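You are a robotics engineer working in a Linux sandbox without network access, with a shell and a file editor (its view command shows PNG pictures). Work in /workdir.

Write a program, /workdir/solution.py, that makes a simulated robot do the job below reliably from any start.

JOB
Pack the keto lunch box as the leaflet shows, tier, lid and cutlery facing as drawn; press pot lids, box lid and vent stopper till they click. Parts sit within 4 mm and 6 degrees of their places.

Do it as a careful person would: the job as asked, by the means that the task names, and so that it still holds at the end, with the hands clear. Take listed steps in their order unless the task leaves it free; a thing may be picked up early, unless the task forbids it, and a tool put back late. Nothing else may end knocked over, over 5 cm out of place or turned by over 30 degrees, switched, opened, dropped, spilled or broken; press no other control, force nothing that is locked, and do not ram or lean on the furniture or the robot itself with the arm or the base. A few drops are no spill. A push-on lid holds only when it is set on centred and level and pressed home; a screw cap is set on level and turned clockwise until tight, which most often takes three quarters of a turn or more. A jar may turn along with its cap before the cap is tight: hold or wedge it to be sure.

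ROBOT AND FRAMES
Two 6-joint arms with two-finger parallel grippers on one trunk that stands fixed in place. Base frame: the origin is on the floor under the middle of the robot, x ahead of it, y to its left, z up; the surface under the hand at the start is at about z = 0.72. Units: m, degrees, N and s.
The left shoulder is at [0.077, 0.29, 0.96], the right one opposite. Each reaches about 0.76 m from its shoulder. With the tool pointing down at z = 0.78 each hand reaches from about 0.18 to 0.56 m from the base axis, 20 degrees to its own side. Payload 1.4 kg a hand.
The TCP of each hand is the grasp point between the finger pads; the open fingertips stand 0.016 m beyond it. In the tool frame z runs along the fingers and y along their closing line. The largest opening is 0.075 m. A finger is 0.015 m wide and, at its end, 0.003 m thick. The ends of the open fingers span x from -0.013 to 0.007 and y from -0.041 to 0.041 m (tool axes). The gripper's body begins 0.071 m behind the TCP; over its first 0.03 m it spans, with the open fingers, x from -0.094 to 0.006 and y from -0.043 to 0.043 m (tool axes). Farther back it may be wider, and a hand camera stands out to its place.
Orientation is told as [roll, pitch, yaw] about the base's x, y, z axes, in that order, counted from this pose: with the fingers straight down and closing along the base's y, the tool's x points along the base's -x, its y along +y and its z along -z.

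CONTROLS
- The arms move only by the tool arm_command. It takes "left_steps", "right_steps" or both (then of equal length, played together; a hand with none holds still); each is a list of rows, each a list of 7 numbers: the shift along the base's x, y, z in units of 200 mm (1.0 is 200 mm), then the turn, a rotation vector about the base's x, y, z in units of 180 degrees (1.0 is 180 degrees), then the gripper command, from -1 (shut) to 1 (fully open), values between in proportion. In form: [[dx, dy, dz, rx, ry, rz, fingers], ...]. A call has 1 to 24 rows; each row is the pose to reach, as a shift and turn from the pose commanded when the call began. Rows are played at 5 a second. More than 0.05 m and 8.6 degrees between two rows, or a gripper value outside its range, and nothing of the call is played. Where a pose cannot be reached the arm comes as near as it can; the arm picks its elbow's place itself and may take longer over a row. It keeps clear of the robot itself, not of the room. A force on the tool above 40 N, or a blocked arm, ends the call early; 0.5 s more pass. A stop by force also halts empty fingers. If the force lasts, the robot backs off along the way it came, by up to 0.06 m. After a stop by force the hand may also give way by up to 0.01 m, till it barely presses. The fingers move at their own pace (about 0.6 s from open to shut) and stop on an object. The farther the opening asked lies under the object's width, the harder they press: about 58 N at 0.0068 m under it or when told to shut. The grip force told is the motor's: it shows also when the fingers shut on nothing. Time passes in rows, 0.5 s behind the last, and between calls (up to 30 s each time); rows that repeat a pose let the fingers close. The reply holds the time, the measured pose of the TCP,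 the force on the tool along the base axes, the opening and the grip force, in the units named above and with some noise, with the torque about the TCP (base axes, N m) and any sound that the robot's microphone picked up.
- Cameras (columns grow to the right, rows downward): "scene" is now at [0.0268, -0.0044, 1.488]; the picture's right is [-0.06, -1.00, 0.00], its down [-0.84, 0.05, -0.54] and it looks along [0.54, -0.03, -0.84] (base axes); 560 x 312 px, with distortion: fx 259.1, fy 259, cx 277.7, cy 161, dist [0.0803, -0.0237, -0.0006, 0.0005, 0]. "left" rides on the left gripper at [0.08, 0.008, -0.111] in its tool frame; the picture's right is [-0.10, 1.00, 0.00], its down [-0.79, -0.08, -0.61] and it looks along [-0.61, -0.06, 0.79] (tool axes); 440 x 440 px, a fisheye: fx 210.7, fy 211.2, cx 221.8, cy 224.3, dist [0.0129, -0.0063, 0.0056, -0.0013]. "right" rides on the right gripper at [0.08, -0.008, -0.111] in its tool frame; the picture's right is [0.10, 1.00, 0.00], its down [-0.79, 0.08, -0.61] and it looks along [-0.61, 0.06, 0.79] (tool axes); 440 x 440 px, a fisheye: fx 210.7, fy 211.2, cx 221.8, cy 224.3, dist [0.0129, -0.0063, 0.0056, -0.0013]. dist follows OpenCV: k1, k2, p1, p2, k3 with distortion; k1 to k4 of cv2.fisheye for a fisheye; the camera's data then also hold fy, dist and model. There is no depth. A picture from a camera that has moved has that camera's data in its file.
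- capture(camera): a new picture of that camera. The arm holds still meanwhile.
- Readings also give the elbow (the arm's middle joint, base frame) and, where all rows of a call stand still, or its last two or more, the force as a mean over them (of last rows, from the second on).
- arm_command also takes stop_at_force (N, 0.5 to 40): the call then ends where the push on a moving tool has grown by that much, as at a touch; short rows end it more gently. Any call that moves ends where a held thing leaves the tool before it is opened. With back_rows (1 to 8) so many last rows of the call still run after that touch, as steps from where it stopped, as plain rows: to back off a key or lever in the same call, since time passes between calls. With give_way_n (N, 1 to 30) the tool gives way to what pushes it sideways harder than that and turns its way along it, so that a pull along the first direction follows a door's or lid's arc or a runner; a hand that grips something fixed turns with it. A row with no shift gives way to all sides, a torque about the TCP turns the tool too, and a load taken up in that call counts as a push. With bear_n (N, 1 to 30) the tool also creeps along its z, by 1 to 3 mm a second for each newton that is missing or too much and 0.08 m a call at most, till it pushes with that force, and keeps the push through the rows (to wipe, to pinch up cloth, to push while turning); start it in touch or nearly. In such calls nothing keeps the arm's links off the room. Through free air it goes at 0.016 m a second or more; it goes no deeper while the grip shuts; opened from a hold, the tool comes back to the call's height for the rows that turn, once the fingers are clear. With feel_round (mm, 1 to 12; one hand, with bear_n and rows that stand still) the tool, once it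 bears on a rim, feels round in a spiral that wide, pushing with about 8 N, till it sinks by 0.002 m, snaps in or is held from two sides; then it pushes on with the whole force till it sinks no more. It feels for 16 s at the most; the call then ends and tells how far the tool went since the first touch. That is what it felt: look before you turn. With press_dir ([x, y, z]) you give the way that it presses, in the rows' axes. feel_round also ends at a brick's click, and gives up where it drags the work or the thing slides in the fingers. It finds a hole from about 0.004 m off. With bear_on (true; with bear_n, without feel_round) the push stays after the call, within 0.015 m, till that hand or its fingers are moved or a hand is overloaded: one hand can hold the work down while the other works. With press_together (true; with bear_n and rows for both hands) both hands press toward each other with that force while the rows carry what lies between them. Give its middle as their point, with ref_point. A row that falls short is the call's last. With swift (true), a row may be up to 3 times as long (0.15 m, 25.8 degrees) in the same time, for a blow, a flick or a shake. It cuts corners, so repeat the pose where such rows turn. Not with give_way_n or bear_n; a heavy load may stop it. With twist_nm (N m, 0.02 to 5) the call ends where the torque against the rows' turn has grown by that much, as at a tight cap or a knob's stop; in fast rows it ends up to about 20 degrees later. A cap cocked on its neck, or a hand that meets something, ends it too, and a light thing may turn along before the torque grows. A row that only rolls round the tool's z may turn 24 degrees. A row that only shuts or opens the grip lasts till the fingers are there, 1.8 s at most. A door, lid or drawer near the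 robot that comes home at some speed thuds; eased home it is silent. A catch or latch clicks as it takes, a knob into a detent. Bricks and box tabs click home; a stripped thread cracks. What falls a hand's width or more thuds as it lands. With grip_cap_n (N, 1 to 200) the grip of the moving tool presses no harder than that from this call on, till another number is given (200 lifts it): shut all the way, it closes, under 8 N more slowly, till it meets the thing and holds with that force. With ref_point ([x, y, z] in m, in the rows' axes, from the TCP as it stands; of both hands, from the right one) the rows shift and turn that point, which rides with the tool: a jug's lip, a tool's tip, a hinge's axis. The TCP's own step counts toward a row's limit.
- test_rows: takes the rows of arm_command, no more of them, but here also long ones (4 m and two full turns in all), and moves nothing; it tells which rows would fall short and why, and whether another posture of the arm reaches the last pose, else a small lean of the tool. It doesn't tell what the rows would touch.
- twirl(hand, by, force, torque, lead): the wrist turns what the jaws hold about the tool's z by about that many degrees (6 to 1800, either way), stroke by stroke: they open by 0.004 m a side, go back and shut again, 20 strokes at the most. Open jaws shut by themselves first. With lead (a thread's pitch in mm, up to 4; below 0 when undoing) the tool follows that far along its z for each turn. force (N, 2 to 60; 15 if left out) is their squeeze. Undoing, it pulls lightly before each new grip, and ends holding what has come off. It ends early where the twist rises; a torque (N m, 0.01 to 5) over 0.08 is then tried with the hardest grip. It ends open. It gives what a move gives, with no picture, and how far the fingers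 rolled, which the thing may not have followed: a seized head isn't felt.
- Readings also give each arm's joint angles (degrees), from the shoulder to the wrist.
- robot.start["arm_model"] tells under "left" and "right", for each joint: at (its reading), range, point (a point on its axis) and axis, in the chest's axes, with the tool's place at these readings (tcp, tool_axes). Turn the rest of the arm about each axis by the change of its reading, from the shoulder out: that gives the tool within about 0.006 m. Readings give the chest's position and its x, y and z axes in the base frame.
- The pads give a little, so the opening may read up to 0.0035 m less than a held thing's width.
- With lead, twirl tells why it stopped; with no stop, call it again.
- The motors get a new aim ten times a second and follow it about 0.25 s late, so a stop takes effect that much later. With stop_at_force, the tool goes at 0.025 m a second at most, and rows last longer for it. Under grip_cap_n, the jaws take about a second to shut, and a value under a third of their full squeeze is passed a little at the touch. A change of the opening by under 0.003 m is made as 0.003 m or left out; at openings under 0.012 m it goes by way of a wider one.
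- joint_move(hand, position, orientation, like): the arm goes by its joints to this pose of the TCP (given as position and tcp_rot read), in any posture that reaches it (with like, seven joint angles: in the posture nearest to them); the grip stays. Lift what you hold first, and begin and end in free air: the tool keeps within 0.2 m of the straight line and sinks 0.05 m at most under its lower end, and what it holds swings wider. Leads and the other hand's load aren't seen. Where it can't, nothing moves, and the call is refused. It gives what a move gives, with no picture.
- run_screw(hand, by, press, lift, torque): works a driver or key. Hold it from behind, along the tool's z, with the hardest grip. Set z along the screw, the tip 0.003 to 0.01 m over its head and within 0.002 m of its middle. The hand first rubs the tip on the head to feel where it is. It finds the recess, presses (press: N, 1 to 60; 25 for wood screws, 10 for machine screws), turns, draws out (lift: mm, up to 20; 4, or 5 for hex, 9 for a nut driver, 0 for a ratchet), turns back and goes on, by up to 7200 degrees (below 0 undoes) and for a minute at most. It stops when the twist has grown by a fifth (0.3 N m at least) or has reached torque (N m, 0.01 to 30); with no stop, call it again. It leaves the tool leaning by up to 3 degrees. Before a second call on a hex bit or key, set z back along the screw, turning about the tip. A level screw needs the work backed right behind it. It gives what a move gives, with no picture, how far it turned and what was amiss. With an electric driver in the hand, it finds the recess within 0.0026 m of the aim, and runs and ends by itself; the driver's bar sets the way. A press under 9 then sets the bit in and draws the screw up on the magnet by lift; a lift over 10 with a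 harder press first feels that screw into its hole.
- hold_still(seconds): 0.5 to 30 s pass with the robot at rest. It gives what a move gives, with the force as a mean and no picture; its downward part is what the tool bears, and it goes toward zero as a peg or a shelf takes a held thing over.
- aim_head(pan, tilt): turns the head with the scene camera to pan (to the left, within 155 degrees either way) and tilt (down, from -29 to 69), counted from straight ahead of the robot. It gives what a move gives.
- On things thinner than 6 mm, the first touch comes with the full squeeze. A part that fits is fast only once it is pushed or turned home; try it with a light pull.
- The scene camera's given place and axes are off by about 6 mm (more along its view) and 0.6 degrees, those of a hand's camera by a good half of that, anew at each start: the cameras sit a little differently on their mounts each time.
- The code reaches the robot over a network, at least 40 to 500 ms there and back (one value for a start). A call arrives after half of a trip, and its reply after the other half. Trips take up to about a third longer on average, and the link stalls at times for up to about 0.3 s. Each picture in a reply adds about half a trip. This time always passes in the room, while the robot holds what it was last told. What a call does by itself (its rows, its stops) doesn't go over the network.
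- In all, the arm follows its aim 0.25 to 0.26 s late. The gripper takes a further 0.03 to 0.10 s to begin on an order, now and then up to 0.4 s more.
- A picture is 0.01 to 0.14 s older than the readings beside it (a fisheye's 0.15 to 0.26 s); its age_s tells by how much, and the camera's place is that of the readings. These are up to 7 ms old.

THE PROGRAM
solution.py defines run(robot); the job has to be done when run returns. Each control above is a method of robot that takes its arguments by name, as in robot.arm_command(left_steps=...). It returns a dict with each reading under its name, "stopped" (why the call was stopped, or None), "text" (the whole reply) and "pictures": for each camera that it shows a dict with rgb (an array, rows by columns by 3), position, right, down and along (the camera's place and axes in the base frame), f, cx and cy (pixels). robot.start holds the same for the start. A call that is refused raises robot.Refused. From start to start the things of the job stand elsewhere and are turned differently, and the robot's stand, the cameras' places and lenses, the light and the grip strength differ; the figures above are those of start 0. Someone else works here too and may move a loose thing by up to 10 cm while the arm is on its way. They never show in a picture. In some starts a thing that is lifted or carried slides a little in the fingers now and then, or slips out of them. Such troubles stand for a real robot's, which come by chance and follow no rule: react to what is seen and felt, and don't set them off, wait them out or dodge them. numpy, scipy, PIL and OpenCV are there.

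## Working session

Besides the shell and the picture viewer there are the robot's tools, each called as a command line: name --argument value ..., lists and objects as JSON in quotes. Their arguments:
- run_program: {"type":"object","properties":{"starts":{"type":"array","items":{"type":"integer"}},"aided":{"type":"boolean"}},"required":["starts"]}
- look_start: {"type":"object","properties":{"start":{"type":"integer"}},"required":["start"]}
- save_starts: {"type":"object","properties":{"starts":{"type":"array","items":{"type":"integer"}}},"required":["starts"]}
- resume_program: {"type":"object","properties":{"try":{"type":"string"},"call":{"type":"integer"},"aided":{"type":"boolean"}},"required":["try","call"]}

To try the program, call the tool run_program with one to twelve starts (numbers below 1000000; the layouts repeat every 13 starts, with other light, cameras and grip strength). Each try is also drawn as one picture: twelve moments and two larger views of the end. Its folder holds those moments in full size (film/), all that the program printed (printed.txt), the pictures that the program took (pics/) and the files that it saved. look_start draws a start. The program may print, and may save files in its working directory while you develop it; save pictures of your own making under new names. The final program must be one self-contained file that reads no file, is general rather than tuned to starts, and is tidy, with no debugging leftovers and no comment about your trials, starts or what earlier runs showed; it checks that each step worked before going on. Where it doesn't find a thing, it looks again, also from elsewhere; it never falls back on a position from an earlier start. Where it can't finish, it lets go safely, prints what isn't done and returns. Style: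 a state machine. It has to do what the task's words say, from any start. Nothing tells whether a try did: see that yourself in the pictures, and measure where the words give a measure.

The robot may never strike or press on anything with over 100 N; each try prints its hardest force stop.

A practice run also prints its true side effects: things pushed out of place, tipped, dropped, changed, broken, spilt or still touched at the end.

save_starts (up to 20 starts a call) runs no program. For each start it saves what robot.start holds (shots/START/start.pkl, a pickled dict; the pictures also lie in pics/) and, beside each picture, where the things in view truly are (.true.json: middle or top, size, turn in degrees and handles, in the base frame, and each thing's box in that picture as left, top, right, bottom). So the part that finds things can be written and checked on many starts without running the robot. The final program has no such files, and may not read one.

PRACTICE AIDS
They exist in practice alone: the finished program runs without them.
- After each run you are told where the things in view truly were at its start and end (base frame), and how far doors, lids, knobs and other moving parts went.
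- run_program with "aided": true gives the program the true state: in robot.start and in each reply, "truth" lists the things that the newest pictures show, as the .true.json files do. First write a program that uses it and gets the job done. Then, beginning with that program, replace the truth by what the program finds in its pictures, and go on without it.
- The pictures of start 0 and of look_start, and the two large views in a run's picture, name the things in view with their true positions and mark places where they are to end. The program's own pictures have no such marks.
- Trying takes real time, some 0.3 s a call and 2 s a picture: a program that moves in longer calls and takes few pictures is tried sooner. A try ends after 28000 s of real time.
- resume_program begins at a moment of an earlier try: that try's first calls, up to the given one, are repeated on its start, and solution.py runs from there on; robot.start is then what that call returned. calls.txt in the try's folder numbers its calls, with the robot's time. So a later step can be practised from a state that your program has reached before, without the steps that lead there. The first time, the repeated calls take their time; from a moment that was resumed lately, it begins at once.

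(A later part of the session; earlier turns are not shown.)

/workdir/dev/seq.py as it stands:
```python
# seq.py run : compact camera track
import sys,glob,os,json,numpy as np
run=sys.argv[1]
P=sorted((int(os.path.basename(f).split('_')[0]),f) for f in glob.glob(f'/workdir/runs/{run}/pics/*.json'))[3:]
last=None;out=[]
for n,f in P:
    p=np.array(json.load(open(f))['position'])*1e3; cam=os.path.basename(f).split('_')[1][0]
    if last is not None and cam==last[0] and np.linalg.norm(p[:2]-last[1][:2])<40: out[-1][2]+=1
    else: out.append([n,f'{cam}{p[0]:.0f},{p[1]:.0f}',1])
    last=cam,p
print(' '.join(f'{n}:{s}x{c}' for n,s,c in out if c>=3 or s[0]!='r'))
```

```bash
cd /workdir; head -5 runs/032_start92/calls.txt | cut -c1-300; ls runs/032_start92
```

```text
1 3.6 s arm_command
2 5.0 s arm_command
3 5.0 s capture
4 28.3 s arm_command
5 31.4 s arm_command
calls.txt
film
film.png
pics
printed.txt
solution.py
```

```bash
cd /workdir && for s in 86 87 88 89 90 91 93 94 95 96 97; do echo "== $s"; timeout 100 python3 dev/seq.py 032_start$s; done; cat dev/mont.py
```

```text
== 86
4:s31,1x1 8:l396,373x1 11:l401,220x1 23:r483,-184x4 39:r175,-536x4 57:r346,-311x4 70:r286,-310x5 91:r423,-364x3 98:r456,-255x4 110:r175,-472x4 133:r511,-344x4 146:r353,-259x4 163:r556,-399x4 177:r207,-268x5 192:r406,-322x4 207:r221,-409x4 224:r475,-209x4 237:r204,-407x4 252:r481,-337x4 264:r212,-473x4 285:r594,-181x4 299:r219,-529x4 315:r476,-392x4 328:r254,-45x4 342:r275,-15x4 353:r333,-245x8 379:r485,-441x4 392:r245,-57x4 405:r277,-18x4 417:r224,-254x8 440:r461,-92x4 450:r206,-370x4 473:r504,-93x4 488:r205,-451x4 512:l444,286x4 524:l353,138x4 537:r369,-31x4 553:r390,-476x5 571:r360,-581x4 583:r236,-260x5 597:r418,-518x4 609:r190,-372x4 626:r491,-507x4 639:r263,-346x5 659:l433,396x4 672:l281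,144x4 686:r291,-25x4 702:r313,-465x6 721:r373,-189x3 733:r236,-457x6 753:r403,-197x4 764:r360,-464x5 785:r387,-57x4 797:r269,-460x5
== 87
3:s27,6x1 7:l397,372x1 10:l410,221x1 22:r486,-180x4 40:r202,-524x4 58:r366,-304x4 71:r301,-294x5 87:r432,-361x4 101:r225,-455x4 120:r512,-343x5 133:r369,-235x4 152:r542,-396x5 172:r222,-245x5 192:r424,-341x4 204:r241,-392x4 219:r486,-199x4 235:r214,-391x4 251:r498,-344x4 264:r236,-457x4 279:r498,-265x3 286:r499,-332x4 297:r289,-339x7 325:r492,-399x4 335:r256,-42x8 362:r270,-310x7 384:r494,-452x4 395:r251,-48x4 410:r282,-11x4 421:r211,-297x7 445:r455,-73x4 456:r235,-351x4 479:r499,-96x5 492:r213,-436x4 514:l456,289x4 524:l366,135x4 539:r360,-31x4 556:r414,-461x3 568:r369,-536x5 581:r252,-242x5 598:r416,-524x4 610:r213,-357x4 627:r479,-515x4 641:r243,-356x4 659:l447,400x4 669:l292,137x4 684:r284,-15x4 699:r335,-442x8 724:r384,-180x4 734:r251,-442x6 755:r400,-185x4 766:r383,-439x4 785:r380,-46x4 798:r290,-437x4
== 88
4:s27,0x1 8:l399,371x1 11:l410,223x1 23:r482,-178x4 37:r215,-501x4 56:r384,-288x4 70:r339,-289x5 89:r472,-357x4 101:r244,-437x4 119:r436,-382x4 132:r257,-319x4 152:r556,-548x5 168:r258,-241x6 187:r442,-324x4 200:r258,-376x4 216:r456,-267x4 234:r210,-372x4 249:r504,-331x4 261:r250,-413x4 278:r509,-252x4 291:r327,-330x4 313:r233,-473x7 339:r510,-384x4 349:r242,-48x4 363:r274,-30x4 373:r288,-294x7 397:r510,-432x4 409:r240,-52x4 423:r282,-16x4 437:r235,-282x7 461:r444,-88x4 474:r252,-339x4 497:r486,-111x4 510:r231,-418x4 533:l443,292x4 548:l352,130x4 562:r350,-42x4 578:r415,-464x3 590:r373,-587x4 601:r282,-233x5 620:r447,-507x4 631:r226,-334x4 647:r512,-498x5 660:r238,-369x4 677:l429,402x4 687:l272,124x4 702:r276,-24x4 718:r338,-444x6 738:r379,-189x4 748:r273,-439x5 767:r386,-208x4 780:r383,-452x4 799:r380,-58x4 811:r294,-448x4
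== 89
3:s30,2x1 7:l395,371x1 10:l406,222x1 22:r481,-180x4 36:r212,-511x4 55:r384,-292x4 67:r322,-283x4 84:r457,-351x4 96:r239,-445x4 116:r433,-388x4 130:r256,-324x4 146:r595,-401x4 163:r235,-249x5 179:r443,-329x4 191:r255,-382x4 208:r456,-255x4 220:r204,-382x4 236:r508,-334x4 249:r249,-445x5 267:r507,-256x4 281:r310,-326x4 301:r509,-388x4 311:r239,-49x4 325:r259,-21x4 337:r288,-301x7 361:r508,-438x4 373:r236,-52x4 387:r267,-9x4 397:r228,-290x7 421:r455,-80x4 432:r248,-343x4 455:r502,-108x4 466:r222,-425x4 492:l465,301x4 503:l361,149x4 519:r360,-33x5 534:r423,-456x3 542:l340,18x1 545:r423,-456x6 569:r372,-566x4 580:r269,-233x5 597:r432,-507x4 608:r220,-361x4 630:r508,-505x5 645:r226,-375x4 667:l449,412x4 678:l286,144x4 693:r283,-19x4 709:r347,-438x6 730:r378,-184x3 744:r271,-441x5 763:r397,-199x4 774:r396,-443x4 794:r392,-47x5 807:r304,-442x4
== 90
4:s25,6x1 8:l394,371x1 11:l405,219x1 25:r524,12x4 43:r244,-317x4 61:r400,-290x4 74:r326,-291x5 94:r476,-351x4 108:r240,-445x4 128:r441,-381x4 142:r246,-326x4 158:r457,-439x4 174:r323,-411x4 192:r455,-328x4 204:r249,-383x4 220:r579,-181x4 235:r225,-383x4 251:r514,-329x5 263:r242,-416x4 283:r509,-279x4 296:r337,-325x4 311:r517,-383x4 321:r236,-70x4 335:r263,-38x4 346:r278,-301x7 370:r463,-543x4 383:r239,-70x4 397:r273,-23x4 407:r230,-294x6 429:r456,-98x4 440:r238,-345x4 463:r493,-124x4 473:r210,-422x4 497:l455,295x4 508:l362,139x5 525:r361,-52x4 541:r413,-466x3 554:r529,-483x4 567:r274,-240x5 587:r457,-481x4 601:r222,-323x4 619:r500,-515x4 631:r212,-391x4 649:l444,406x4 660:l286,143x4 675:r284,-37x4 691:r337,-450x6 710:r388,-176x4 721:r263,-437x5 741:r397,-207x4 753:r384,-454x4 772:r385,-63x4 784:r293,-455x4
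== 91
4:s14,6x1 8:l397,370x1 11:l404,220x1 23:r484,-174x4 37:r211,-502x4 56:r388,-285x4 68:r329,-284x5 86:r470,-346x4 100:r242,-438x4 117:r436,-375x4 129:r246,-322x4 145:r590,-409x4 158:r264,-242x5 173:r448,-320x4 187:r256,-377x4 204:r592,-330x4 217:r205,-378x4 235:r505,-321x4 246:r244,-412x4 266:r501,-270x4 281:r340,-318x4 302:r510,-374x4 313:r254,-74x4 327:r278,-37x4 338:r284,-299x7 362:r506,-445x4 373:r254,-77x4 387:r276,-16x4 397:r230,-287x7 420:r455,-92x4 431:r241,-339x4 454:r495,-113x4 465:r220,-418x4 487:l461,304x4 497:l357,139x4 512:r360,-44x4 526:r418,-456x3 535:l337,17x1 539:r419,-457x3 551:r372,-534x4 563:r284,-218x5 581:r448,-473x4 594:r216,-358x4 609:r491,-504x4 621:r226,-368x4 639:l445,416x3 655:l412,378x1 657:l436,450x1 659:l451,312x1 661:l432,413x4 672:l281,140x4 686:r285,-28x4 702:r342,-442x6 721:r389,-175x4 731:r266,-432x5 750:r398,-202x4 761:r391,-446x4 779:r388,-59x4 792:r300,-448x4
== 93
4:s28,4x1 8:l398,367x1 11:l409,216x1 29:r477,-185x4 49:r216,-506x4 65:r390,-294x5 79:r323,-285x4 97:r463,-350x4 110:r241,-448x5 137:r434,-384x4 149:r247,-331x4 165:r451,-443x4 180:r308,-179x6 204:r450,-330x4 216:r258,-386x4 234:r565,-163x4 248:r220,-385x4 263:r512,-332x6 279:r250,-444x4 297:r505,-259x4 310:r331,-320x4 327:r510,-382x4 339:r242,-67x4 353:r267,-31x4 365:r283,-309x7 391:r509,-432x4 402:r237,-68x4 416:r278,-18x4 428:r232,-270x8 452:r464,-94x4 463:r243,-345x4 486:r506,-120x4 499:r214,-425x4 523:l464,288x4 533:l352,123x4 549:r370,-41x4 564:r422,-461x4 581:r505,-466x4 594:r270,-235x5 610:r436,-498x4 622:r221,-347x5 646:r492,-514x4 661:r225,-374x4 678:l447,401x4 690:l268,124x4 705:r295,-27x4 723:r346,-443x6 744:r394,-183x4 757:r262,-441x6 779:r405,-194x4 791:r397,-435x4 811:r394,-60x4 823:r304,-445x4
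== 94
4:s19,6x1 8:l399,372x1 11:l409,216x1 23:r484,-179x4 37:r217,-507x4 56:r384,-292x4 68:r329,-286x5 87:r462,-352x4 99:r243,-445x4 117:r437,-384x4 131:r257,-326x4 150:r597,-407x4 165:r252,-248x5 182:r445,-326x5 195:r256,-384x5 214:r497,-167x4 227:r206,-381x4 243:r504,-329x4 258:r250,-420x4 278:r516,-274x4 293:r316,-330x5 311:r511,-382x4 321:r248,-54x4 335:r269,-26x4 346:r286,-300x6 366:r512,-434x4 378:r247,-57x4 392:r282,-15x4 403:r232,-300x7 427:r455,-92x4 437:r243,-345x4 458:r496,-113x4 469:r223,-422x4 491:l458,280x4 501:l351,126x4 515:r356,-44x4 529:r423,-462x3 542:r383,-587x4 553:r271,-230x5 570:r437,-501x4 582:r220,-339x4 597:r493,-516x4 608:r227,-373x5 630:l442,393x4 642:l271,136x4 657:r281,-26x4 671:r346,-445x6 691:r370,-186x3 701:r275,-442x5 720:r397,-205x4 732:r394,-449x4 750:r390,-54x4 762:r300,-445x5
== 95
3:s23,14x1 7:l398,372x1 10:l409,218x1 22:r483,-172x4 36:r206,-513x4 54:r372,-289x4 67:r326,-297x5 84:r458,-365x5 100:r232,-445x4 117:r425,-386x7 137:r381,-247x4 154:r527,-560x4 168:r231,-250x5 183:r430,-328x4 197:r248,-381x4 213:r516,-327x4 225:r210,-382x5 248:r503,-331x4 259:r243,-444x4 277:r504,-253x4 289:r314,-348x4 304:r504,-388x4 316:r246,-52x8 340:r274,-299x8 366:r504,-441x4 378:r243,-58x4 392:r268,-19x5 404:r219,-286x7 427:r437,-85x4 438:r237,-340x4 463:r481,-106x4 473:r218,-424x4 495:l454,303x4 506:l353,140x4 520:r340,-38x4 536:r398,-469x3 548:r364,-553x4 560:r270,-236x5 575:r432,-513x4 589:r217,-345x5 609:r497,-505x4 621:r224,-381x4 641:l447,415x4 651:l278,147x4 666:r261,-24x4 681:r321,-451x7 702:r380,-184x4 713:r261,-445x5 731:r381,-203x4 744:r370,-456x4 764:r378,-46x4 775:r276,-454x4
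== 96
4:s24,9x1 8:l397,372x1 11:l400,221x1 28:r483,-185x4 42:r211,-512x4 59:r387,-295x4 72:r320,-288x5 94:r462,-352x4 106:r238,-446x4 127:r431,-387x4 139:r247,-328x4 157:r590,-419x5 172:r259,-248x6 191:r444,-313x4 203:r252,-384x4 221:r550,-170x4 232:r214,-383x4 249:r507,-336x4 261:r242,-420x4 279:r513,-260x4 291:r307,-325x4 308:r504,-387x4 320:r242,-61x4 334:r263,-34x4 345:r281,-304x8 370:r503,-436x4 383:r241,-63x4 396:r276,-20x4 407:r226,-294x7 431:r460,-97x4 442:r238,-346x4 463:r499,-116x4 473:r218,-427x4 496:l469,286x4 507:l359,150x4 521:r368,-46x4 537:r418,-462x3 545:l330,20x1 549:r418,-464x3 561:r508,-478x5 573:r270,-237x5 588:r442,-485x4 600:r215,-343x5 624:r504,-498x4 635:r221,-374x4 656:l444,394x4 666:l280,147x4 681:r290,-30x4 695:r341,-444x6 715:r390,-184x4 725:r260,-440x5 743:r401,-199x4 755:r390,-439x4 773:r398,-57x5 786:r300,-446x4
== 97
3:s26,-6x1 7:l396,374x1 10:l404,220x1 22:r481,-176x4 40:r210,-508x4 57:r381,-291x4 70:r323,-285x5 86:r454,-351x4 98:r236,-444x4 115:r428,-387x4 128:r248,-324x4 145:r591,-404x4 158:r229,-249x5 175:r438,-331x4 187:r252,-382x4 204:r530,-170x4 217:r217,-381x4 232:r502,-334x5 246:r246,-442x4 266:r508,-279x4 279:r310,-327x4 297:r503,-388x4 308:r257,-64x4 322:r261,-27x5 335:r280,-302x9 366:r502,-438x4 379:r254,-71x4 393:r273,-15x4 404:r223,-292x7 427:r453,-91x4 438:r237,-344x4 461:r499,-109x4 472:r216,-425x4 494:l438,308x4 504:l366,134x4 519:r361,-40x4 535:r417,-460x3 547:r361,-547x4 559:r269,-235x5 574:r426,-507x6 589:r216,-364x4 608:r492,-527x4 621:r223,-376x4 642:l438,417x4 653:l290,150x4 667:r283,-23x4 685:r341,-442x7 706:r371,-183x4 718:r266,-442x6 738:r398,-200x4 749:r389,-447x4 767:r390,-51x4 779:r297,-446x4
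# mont.py run n x0 y0 x1 y1 scale pics...
import sys,cv2,numpy as np,glob
run=sys.argv[1]; n,x0,y0,x1,y1=map(int,sys.argv[2:7]); s=float(sys.argv[7]); ims=[]
for k in sys.argv[8:]:
    f=glob.glob(f'/workdir/runs/{run}/pics/{int(k):03d}_*.png')[0]
    im=cv2.resize(cv2.imread(f)[y0:y1,x0:x1],None,fx=s,fy=s,interpolation=cv2.INTER_CUBIC); cv2.putText(im,k,(3,14),0,.5,(255,255,255)); ims.append(im)
ims+=[ims[0]*0]*(-len(ims)%n); cv2.imwrite('/workdir/v/a.png',np.vstack([np.hstack(ims[i:i+n]) for i in range(0,len(ims),n)]))
```

```bash
cd /workdir && ls runs/032_start92/pics/*.png | xargs -n1 basename | awk -F_ '$1>=478 && $1<=700' | tr '\n' ' '; sed -n 1380,1805p solution.py
```

```text
480_right.png 485_right.png 487_right.png 490_left.png 492_left.png 496_left.png 499_left.png 502_left.png 510_left.png 512_left.png 519_left.png 521_left.png 528_left.png 530_left.png 535_left.png 538_left.png 543_left.png 545_left.png 548_left.png 552_left.png 555_left.png 557_left.png 566_left.png 568_left.png 575_left.png 577_left.png 584_left.png 586_left.png 591_left.png 594_left.png 599_left.png 601_left.png 604_left.png 607_left.png 610_left.png 612_left.png 620_left.png 622_left.png 630_left.png 632_left.png 635_left.png 641_left.png 643_left.png 647_left.png 650_left.png 655_left.png 657_left.png 661_left.png 664_left.png 667_left.png 669_left.png 672_left.png 674_left.png 675_left.png 680_left.png 681_left.png 685_right.png 687_right.png 690_right.png 693_right.png 695_right.png         """Whether the thing is about in its place already."""
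        step = self.step
        return step.base is not None and self.thing.parent is self.steps[step.base].thing and error(step) < 3

    @property
    def held(self):
        return self.thing is not None and self.thing.held

    @property
    def proud(self):
        """How high the thing stands above where it is to be set down."""
        return (self.thing.pose - self.setting(self.goal))[2, 3]

    @property
    def caught(self):
        """Whether the thing rests on the rim of its seat."""
        limit = 5.2 * MM if self.step.click else max(3 * MM, 0.14 * self.entry)
        return self.snug and self.thing.lift(self.setting(self.goal)) > limit

    @property
    def gripping(self):
        """Whether the fingers rest on something as wide as the thing."""
        return self.arm.width > 1.2 * MM and abs(self.arm.width - GRIPS[self.thing.name].width) < 7 * MM

    @property
    def secure(self):
        """Whether the thing is in the hand and, unless it is only to be laid down, was seen there."""
        return self.gripping and (self.thing.seen or self.base is None)

    def setting(self, goal, height=0.0):
        """The pose in which the thing is brought down on a goal, that high above it."""
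        if self.relaying or not self.step.tip:
            return shifted(goal, height * Z)
        outward = np.sign(dot(goal[:3, 0], self.base.pose[:3, 0]))
        edge = outward * self.thing.shape.low[0] * X
        tipped = pose(edge + outward * MM * X, rot(-outward * self.step.tip * DEG * Y)) @ pose(-edge)
        return shifted(goal @ tipped, (height - 0.7 * MM) * Z)

    def carrying(self, T):
        """The tool's pose that brings the held thing to this pose."""
        return T @ inv(self.thing.local)

    def raised(self, T):
        """The pose straight above at which hand and load pass over everything."""
        points = np.vstack(hand_points(self.arm.opening))
        margin = 0.025
        if self.held:
            points = np.vstack([points, apply(self.thing.local, self.thing.shape.corners)])
            margin += 0.04 * (self.thing.name == "box")
        lowest = apply(T, points)[:, 2].min()
        return shifted(T, max(0, self.bench.top() + margin - lowest) * Z)

    def travel(self, T):
        self.arm.move(self.raised(self.arm.pose), self.raised(T), T)

    def use(self, side):
        if self.arm.side != side:
            self.travel(self.PARKS[self.arm.side])
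            self.arm = self.bench.arms[side]

    def watch(self, *suspects):
        self.bench.look(self.arm, *([self.root] if self.base else []), *suspects, self.thing)

    def inspect(self, point, turn):
        """Brings the hand's camera steeply over a point, from a side that is turned so far off the arm's own."""
        way = point - self.arm.pivots[0]
        heading = np.arctan2(way[1], way[0]) / DEG + turn
        lean = np.interp(norm(way[:2]), [0.35, 0.6], [0, 25])
        self.travel(self.raised(pose(point + rot(heading * DEG * Z) @ [0.015, 0, 0], tool(heading, lean))))

    # ---- choosing a grasp

    def merit(self, arm, T, hand, own, push):
        """How well the arm reaches a pose of the tool, and pushes there, with room round the hand; None where it
        doesn't."""
        fingers, body = hand
        points = apply(T, np.vstack(hand))
        room = min(self.bench.room(points, [self.thing]), self.thing.shape.gap(apply(inv(own) @ T, body)),
                   apply(T, body)[:, 2].min() - TABLE - 0.012, apply(T, fingers)[:, 2].min() - TABLE + 0.004)
        joints = arm.posture(T) if room > -0.5 * MM else None
        if joints is None or arm.posture(shifted(T, 0.06 * Z)) is None:
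            return None
        leeway = min(arm.leeway(joints), arm.leeway(joints + arm.strain(joints, -push * Z, own[:3, 3])))
        if leeway < 0.012:
            return None
        spare = min(np.minimum(joints - arm.limits[:, 0], arm.limits[:, 1] - joints).min() / DEG, leeway / 0.002 - 2)
        return (6 * np.tanh(room / (1.5 * MM)) + 8 * np.tanh(room / (6 * MM)) + 4 * np.tanh(spare / 7)
                - abs(joints[5]) - 2 * abs(joints[4] - np.pi / 2))

    def best_turn(self, arm, T, grasp, spare, setting=np.array, push=0):
        """The merit of the best among the turns that leave a thing at this pose looking the same, and that turn."""
        hand, options = hand_points(GRIPS[self.thing.name].width, spare), []
        for turn in range(0, 360, self.thing.shape.period or 10):
            own = setting(T @ pose(yaw=turn))
            merit = self.merit(arm, own @ grasp, hand, own, push)
            if merit is not None:
                options.append((merit, turn))
        return max(options, default=None)

    def choose_grasp(self, arm, spare, slant):
        """Settles on the grasp that suits best both where the thing is, with the fingers open by that much to
        spare and slanted so far aside, and where it goes. What is to be pressed is held upright, as a leaning tool
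        slides off."""
        hold, options = GRIPS[self.thing.name], []
        slant = pose(PINCH - 2 * MM * Z * bool(slant), rot(slant * DEG * X)) @ pose(-PINCH)
        leans, liked, push = (range(-8, 9, 4), -4, PUSHES[-1]) if self.clicks else (range(-8, 57, 4), 4, 0)
        for x, y, heading in hold.spots:
            for lean in leans:
                pinch = np.array([x * MM, y * MM, hold.height])
                grasp = pose(pinch, tool(heading, lean)) @ pose(-PINCH)
                pick = self.best_turn(arm, self.thing.levelled(pinch), grasp @ slant, spare)
                put = pick and self.best_turn(arm, self.goal, grasp, hold.release - hold.width, self.setting, push)
                if put:
                    cost = abs(lean - liked) / 6 + np.hypot(x, y) / 8
                    options.append((pick[0] + put[0] - cost, pose(yaw=pick[1]) @ grasp, put[1] - pick[1]))
        if options:
            _, self.grasp, turn = max(options, key=lambda option: option[0])
            self.place, self.spare, self.slant = self.place @ pose(yaw=turn), spare, slant
        return bool(options)

    # ---- states

    def survey(self):
        """Finds the things with the head's camera, and gauges both arms on them."""
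        bench = self.bench
        for side, arm in bench.arms.items():
            arm.move(self.PARKS[side])
        bench.capture()
        bench.find()
        for side, view in self.VIEWS:
            self.use(side)
            self.travel(view)
            bench.look(self.arm)
            bench.find()
        return self.next_step

    def next_step(self):
        self.step = step = next((step for step in self.steps if not step.done), None)
        if step is None:
            return self.finish
        if step.thing is None:
            taken = [other.thing for other in self.steps]
            free = [thing for thing in self.bench.things if thing.name == step.name and thing not in taken]
            step.thing = min(free, key=lambda thing: (not thing.known, norm(thing.position[:2] - self.STATION)))
        self.thing = step.thing
        step.tries += 1
        if step.tries > 12 or (step.placings >= 3 and self.near):
            return self.give_up
        return self.plan if self.thing.known else self.seek

    def seek(self):
        """Looks for the step's thing round the place where it last was, and then all over the table."""
        bench, thing, views = self.bench, self.thing, []
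        for turn in (0, -50, 50) if thing.position.any() else ():
            self.use("left" if thing.position[1] > 0.1 else "right")
            self.inspect(np.r_[thing.position[:2], TABLE + 0.09 + thing.shape.reach], turn)
            bench.look(self.arm)
            if thing.shape.small:
                bench.find(around(thing, 0.2), 5)
            if thing.known:
                return self.next_step
            views.append(bench.view(thing))
        bench.retrieve(thing, views)
        if thing.known:
            return self.next_step
        self.travel(self.PARKS[self.arm.side])
        bench.look(None)
        bench.find(height=5)
        for side, view in self.VIEWS[::-1]:
            if not thing.known:
                self.use(side)
                self.travel(view)
                bench.look(self.arm)
                bench.find(height=5)
        self.step.tries += 3 * (not thing.known)
        return self.next_step

    def plan(self):
        """Picks the arm and the grasp. What can't be taken to its place in one grasp is first laid down near by;
        only for that may the fingers be slanted, as the thing sits loosely in them then."""
        step, bench = self.step, self.bench
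        upright, slanted = [(0.017, 0), (0.007, 0)], [(0.007, step.tip), (0.007, -step.tip)] * bool(step.tip)
        ways = [("right", False, upright)]
        if step.name not in UNSTEADY:
            ways += [(side, True, upright * (not self.near) + slanted) for side in ("right", "left")]
        for side, self.relaying, hands in ways:
            for spare, slant in hands:
                if self.relaying or step.base is None:
                    self.base = None
                    self.place = bench.free_spot(self.thing, self.RELAY if self.relaying else self.STATION)
                else:
                    self.base, self.place = self.steps[step.base].thing, step.place
                if self.choose_grasp(bench.arms[side], spare, slant):
                    self.use(side)
                    return self.approach
        if self.near:
            return self.give_up
        self.thing.known = False
        return self.next_step

    def as_planned(self, planned, within):
        """Whether the pose for the grasp is still about the planned one, and within reach."""
        moved = untwist(inv(planned) @ self.taking)
        return norm(moved[:3]) < within and norm(moved[3:]) < 8 * DEG and self.arm.posture(self.taking) is not None

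    def approach(self):
        """Hovers over the thing and makes sure of its pose."""
        arm, thing, bench, planned = self.arm, self.thing, self.bench, self.taking
        arm.opening = 0.075
        self.travel(self.raised(planned))
        bench.look(arm, thing)
        thing.known = thing.seen and not bench.displaced(thing)
        if thing.known:
            bench.face(thing)
        bench.find(around(thing, 0.13), 3)
        return self.pick if thing.known and self.as_planned(planned, 0.012) else self.next_step

    def pick(self):
        arm, thing, bench, planned = self.arm, self.thing, self.bench, self.taking
        hold = GRIPS[thing.name]
        arm.opening = min(0.075, hold.width + self.spare)
        arm.ease(shifted(planned, (thing.shape.high[2] - hold.height + 0.012) * self.upward), 3 * MM, 2)
        bench.look(arm, thing)
        if thing.match < 0.28 or bench.displaced(thing) or not self.as_planned(planned, 8 * MM):
            return self.next_step
        arm.ease(self.taking, 1.7 * MM, 5)
        if norm(arm.miss(self.taking)[:3]) > 9 * MM:
            return self.withdraw
        self.origin, arm.clicked = thing.levelled(apply(self.grasp, PINCH)), False
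        self.attempts = self.stops_with_load = 0
        reseating = self.near and not self.relaying
        arm.shut(hold.force, hold.width)
        if not self.gripping:
            return self.withdraw
        thing.clamp(arm, self.grasp)
        bench.look(arm)
        arm.glide(shifted(arm.pose, 0.025 * Z), 10, 0.6)
        return self.retry if reseating else self.carry

    def carry(self):
        arm, thing, bench = self.arm, self.thing, self.bench
        arm.move(self.raised(arm.pose))
        bench.look(arm, thing)
        if not self.secure:
            return self.lost
        hover = self.raised(self.carrying(self.setting(self.goal)))
        if thing.shape.reach > 0.1 and self.base:
            hover = hover @ pose(np.copysign(0.06, thing.local[1, 3]) * Y)
        self.travel(hover)
        self.watch()
        if not self.secure:
            return self.lost
        arm.ease(self.raised(self.carrying(self.setting(self.goal, self.entry))), 3 * MM, 2)
        return self.align

    def align(self):
        """Brings the thing just above its place."""
        arm = self.arm
        within = 1.1 * MM if self.snug else 5 * MM
        for _ in range(4):
            arm.ease(self.carrying(self.setting(self.goal, self.entry)), within)
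            self.watch()
            if not self.secure:
                return self.lost
            if norm(arm.miss(self.carrying(self.setting(self.goal, self.entry)))[:2]) < 1.2 * within:
                break
        return self.lower

    def descend(self):
        """Lets the thing down in stages, as far as it goes."""
        arm, thing = self.arm, self.thing
        for height in np.arange(self.proud - 0.012, 0.008, -0.012):
            arm.glide(self.carrying(self.setting(self.goal, height)), 12, 0.8)
            if self.proud > height + 6 * MM:
                return
        fine = self.snug and thing.shape.reach < 0.1 and not self.clicks
        arm.land(self.carrying(self.setting(self.goal)), 0 if self.clicks else 1.5, thing.position,
                 1.2 * MM if fine else np.inf)

    def lower(self):
        """Brings the thing down into its seat, and starts anew where it catches on something."""
        self.attempts += 1
        self.descend()
        self.watch()
        if self.caught:
            self.arm.rub(self.carrying(self.setting(self.goal, self.proud)), 2, self.thing.position, 5 * MM)
            self.descend()
            self.watch()
        if self.caught and not self.arm.clicked:
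            if self.attempts < (2 if self.clicks else 4):
                return self.retry
            if not (self.clicks or self.step.placings):
                self.step.placings += 1
                return self.lost
        return self.press if self.clicks else self.release

    def retry(self):
        """Lifts the thing clear of its seat, and has the other hand see from the side how it sits in the fingers."""
        self.arm.glide(shifted(self.arm.pose, (self.entry - self.proud) * Z), 10, 0.6)
        if self.attempts == 1:
            other = self.bench.arms["left"]
            other.move(pose(self.root.position + [0.02, 0.26, 0.19], tool(-80, 35)))
            self.bench.look(other, self.root, self.thing)
            other.move(self.PARKS["left"])
        return self.align

    def press(self):
        """Presses the thing home, harder and harder till it clicks."""
        arm = self.arm
        for force in PUSHES:
            if not arm.clicked:
                arm.press(self.carrying(self.goal), force, self.goal[:3, 3])
                self.watch()
        arm.relax()
        return self.release if arm.clicked or self.attempts >= 2 else self.retry

    def release(self):
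        self.arm.relax()
        self.thing.unclamp(self.base)
        if self.base:
            self.root.loosen(self.root.variance(0.5, 0, 0, 0.3))
        self.withdraw()
        return self.check

    def withdraw(self):
        """Opens the fingers, as wide as there is room for, and draws them up."""
        arm = self.arm
        least = max(arm.width + 0.005, GRIPS[self.thing.name].release)
        roomy = [width for width in least + np.arange(0, 11, 2) * MM
                 if self.bench.room(apply(arm.pose, hand_points(width)[0]), [self.thing]) > 4 * MM]
        arm.open(max(roomy, default=least))
        arm.glide(shifted(arm.pose, 0.03 * Z), 12, 0.6)
        arm.move(self.raised(arm.pose))
        return self.next_step

    def check(self):
        """Looks from several sides whether the thing sits in its place, and the loose parts still in theirs."""
        thing, step, clicked = self.thing, self.step, self.clicks and self.arm.clicked
        if clicked:
            thing.put(self.base, self.place, spread(0.7, 0.7, 0.5, 0.5))
        else:
            thing.settle(self.place[2, 3], thing.name in TIPPING)
        loose = [other for other in self.steps if other.done and other.name in SLIDING and other.placings < 3]
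        self.watch()
        seen = thing.seen
        for turn in (-50, 50) if self.base else ():
            self.inspect(thing.position, turn)
            self.watch(*[other.thing for other in loose])
            seen |= thing.seen
            if thing.seen and max(map(error, [step] + loose)) < 0.5:
                break
        thing.props = []
        for other in loose:
            other.done = error(other) < 1
        if not self.relaying:
            step.placings += 1
            fits = step.base is None or error(step) < min(1, 0.5 + 0.2 * step.placings)
            step.done = clicked if step.click else seen and fits
        return self.next_step

    def lost(self):
        """Lays a thing back that doesn't get to its place in this grasp, or gives up one that has left the fingers."""
        if self.gripping:
            self.relaying, self.base, self.place, self.attempts = True, None, self.origin, 1
            return self.carry
        self.thing.unclamp(None)
        self.thing.known = False
        return self.withdraw

    def recover(self):
        """Gets clear after a move that was stopped, and takes the step up again."""
        arm = self.arm
        self.stops += 1
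        if self.stops > 12:
            return self.finish
        if not self.held:
            arm.open(max(arm.opening, arm.width + 0.008))
        arm.move(shifted(arm.pose, 0.03 * Z), pace=0.015)
        arm.move(self.raised(arm.pose))
        arm.glide(arm.pose)
        arm.stay()
        if self.held:
            self.stops_with_load += 1
            return self.carry if self.gripping and self.stops_with_load < 3 else self.lost
        return self.next_step if self.step else self.survey

    def give_up(self):
        """Goes on if the thing is at least about in its place, and ends the job if it isn't."""
        if not (self.thing.known and self.near):
            return self.finish
        print("may not be home:", self.step.name)
        self.step.done, self.step.placings = True, 3
        return self.next_step

    def finish(self):
        left = [step.name for step in self.steps if not step.done]
        if left:
            print("not done:", ", ".join(left))
        return self.put_back if self.held else self.park

    def put_back(self):
        self.travel(self.carrying(shifted(self.origin, 0.015 * Z)))
        self.arm.glide(self.carrying(self.origin))
        return self.let_go

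    def let_go(self):
        self.thing.unclamp(None)
        self.withdraw()
        return self.park

    def park(self):
        self.travel(self.PARKS[self.arm.side])

    def advance(self, state):
        """Runs a state and gives the next one."""
        try:
            return state()
        except (Stopped, self.bench.robot.Refused):
            return {self.put_back: self.let_go, self.let_go: self.park, self.park: None}.get(state, self.recover)


def run(robot):
    job = Job(robot)
    state = job.survey
    while state:
        state = job.advance(state)
```

```bash
cd /workdir && python3 dev/mont.py 032_start92 6 0 0 440 440 0.55 480 485 487 490 492 496 499 502 510 512 519 521 528 530 535 538 543 545 548 552 555 557 577 586 612 643 650 657 664 669
```

```text
(no output)
```

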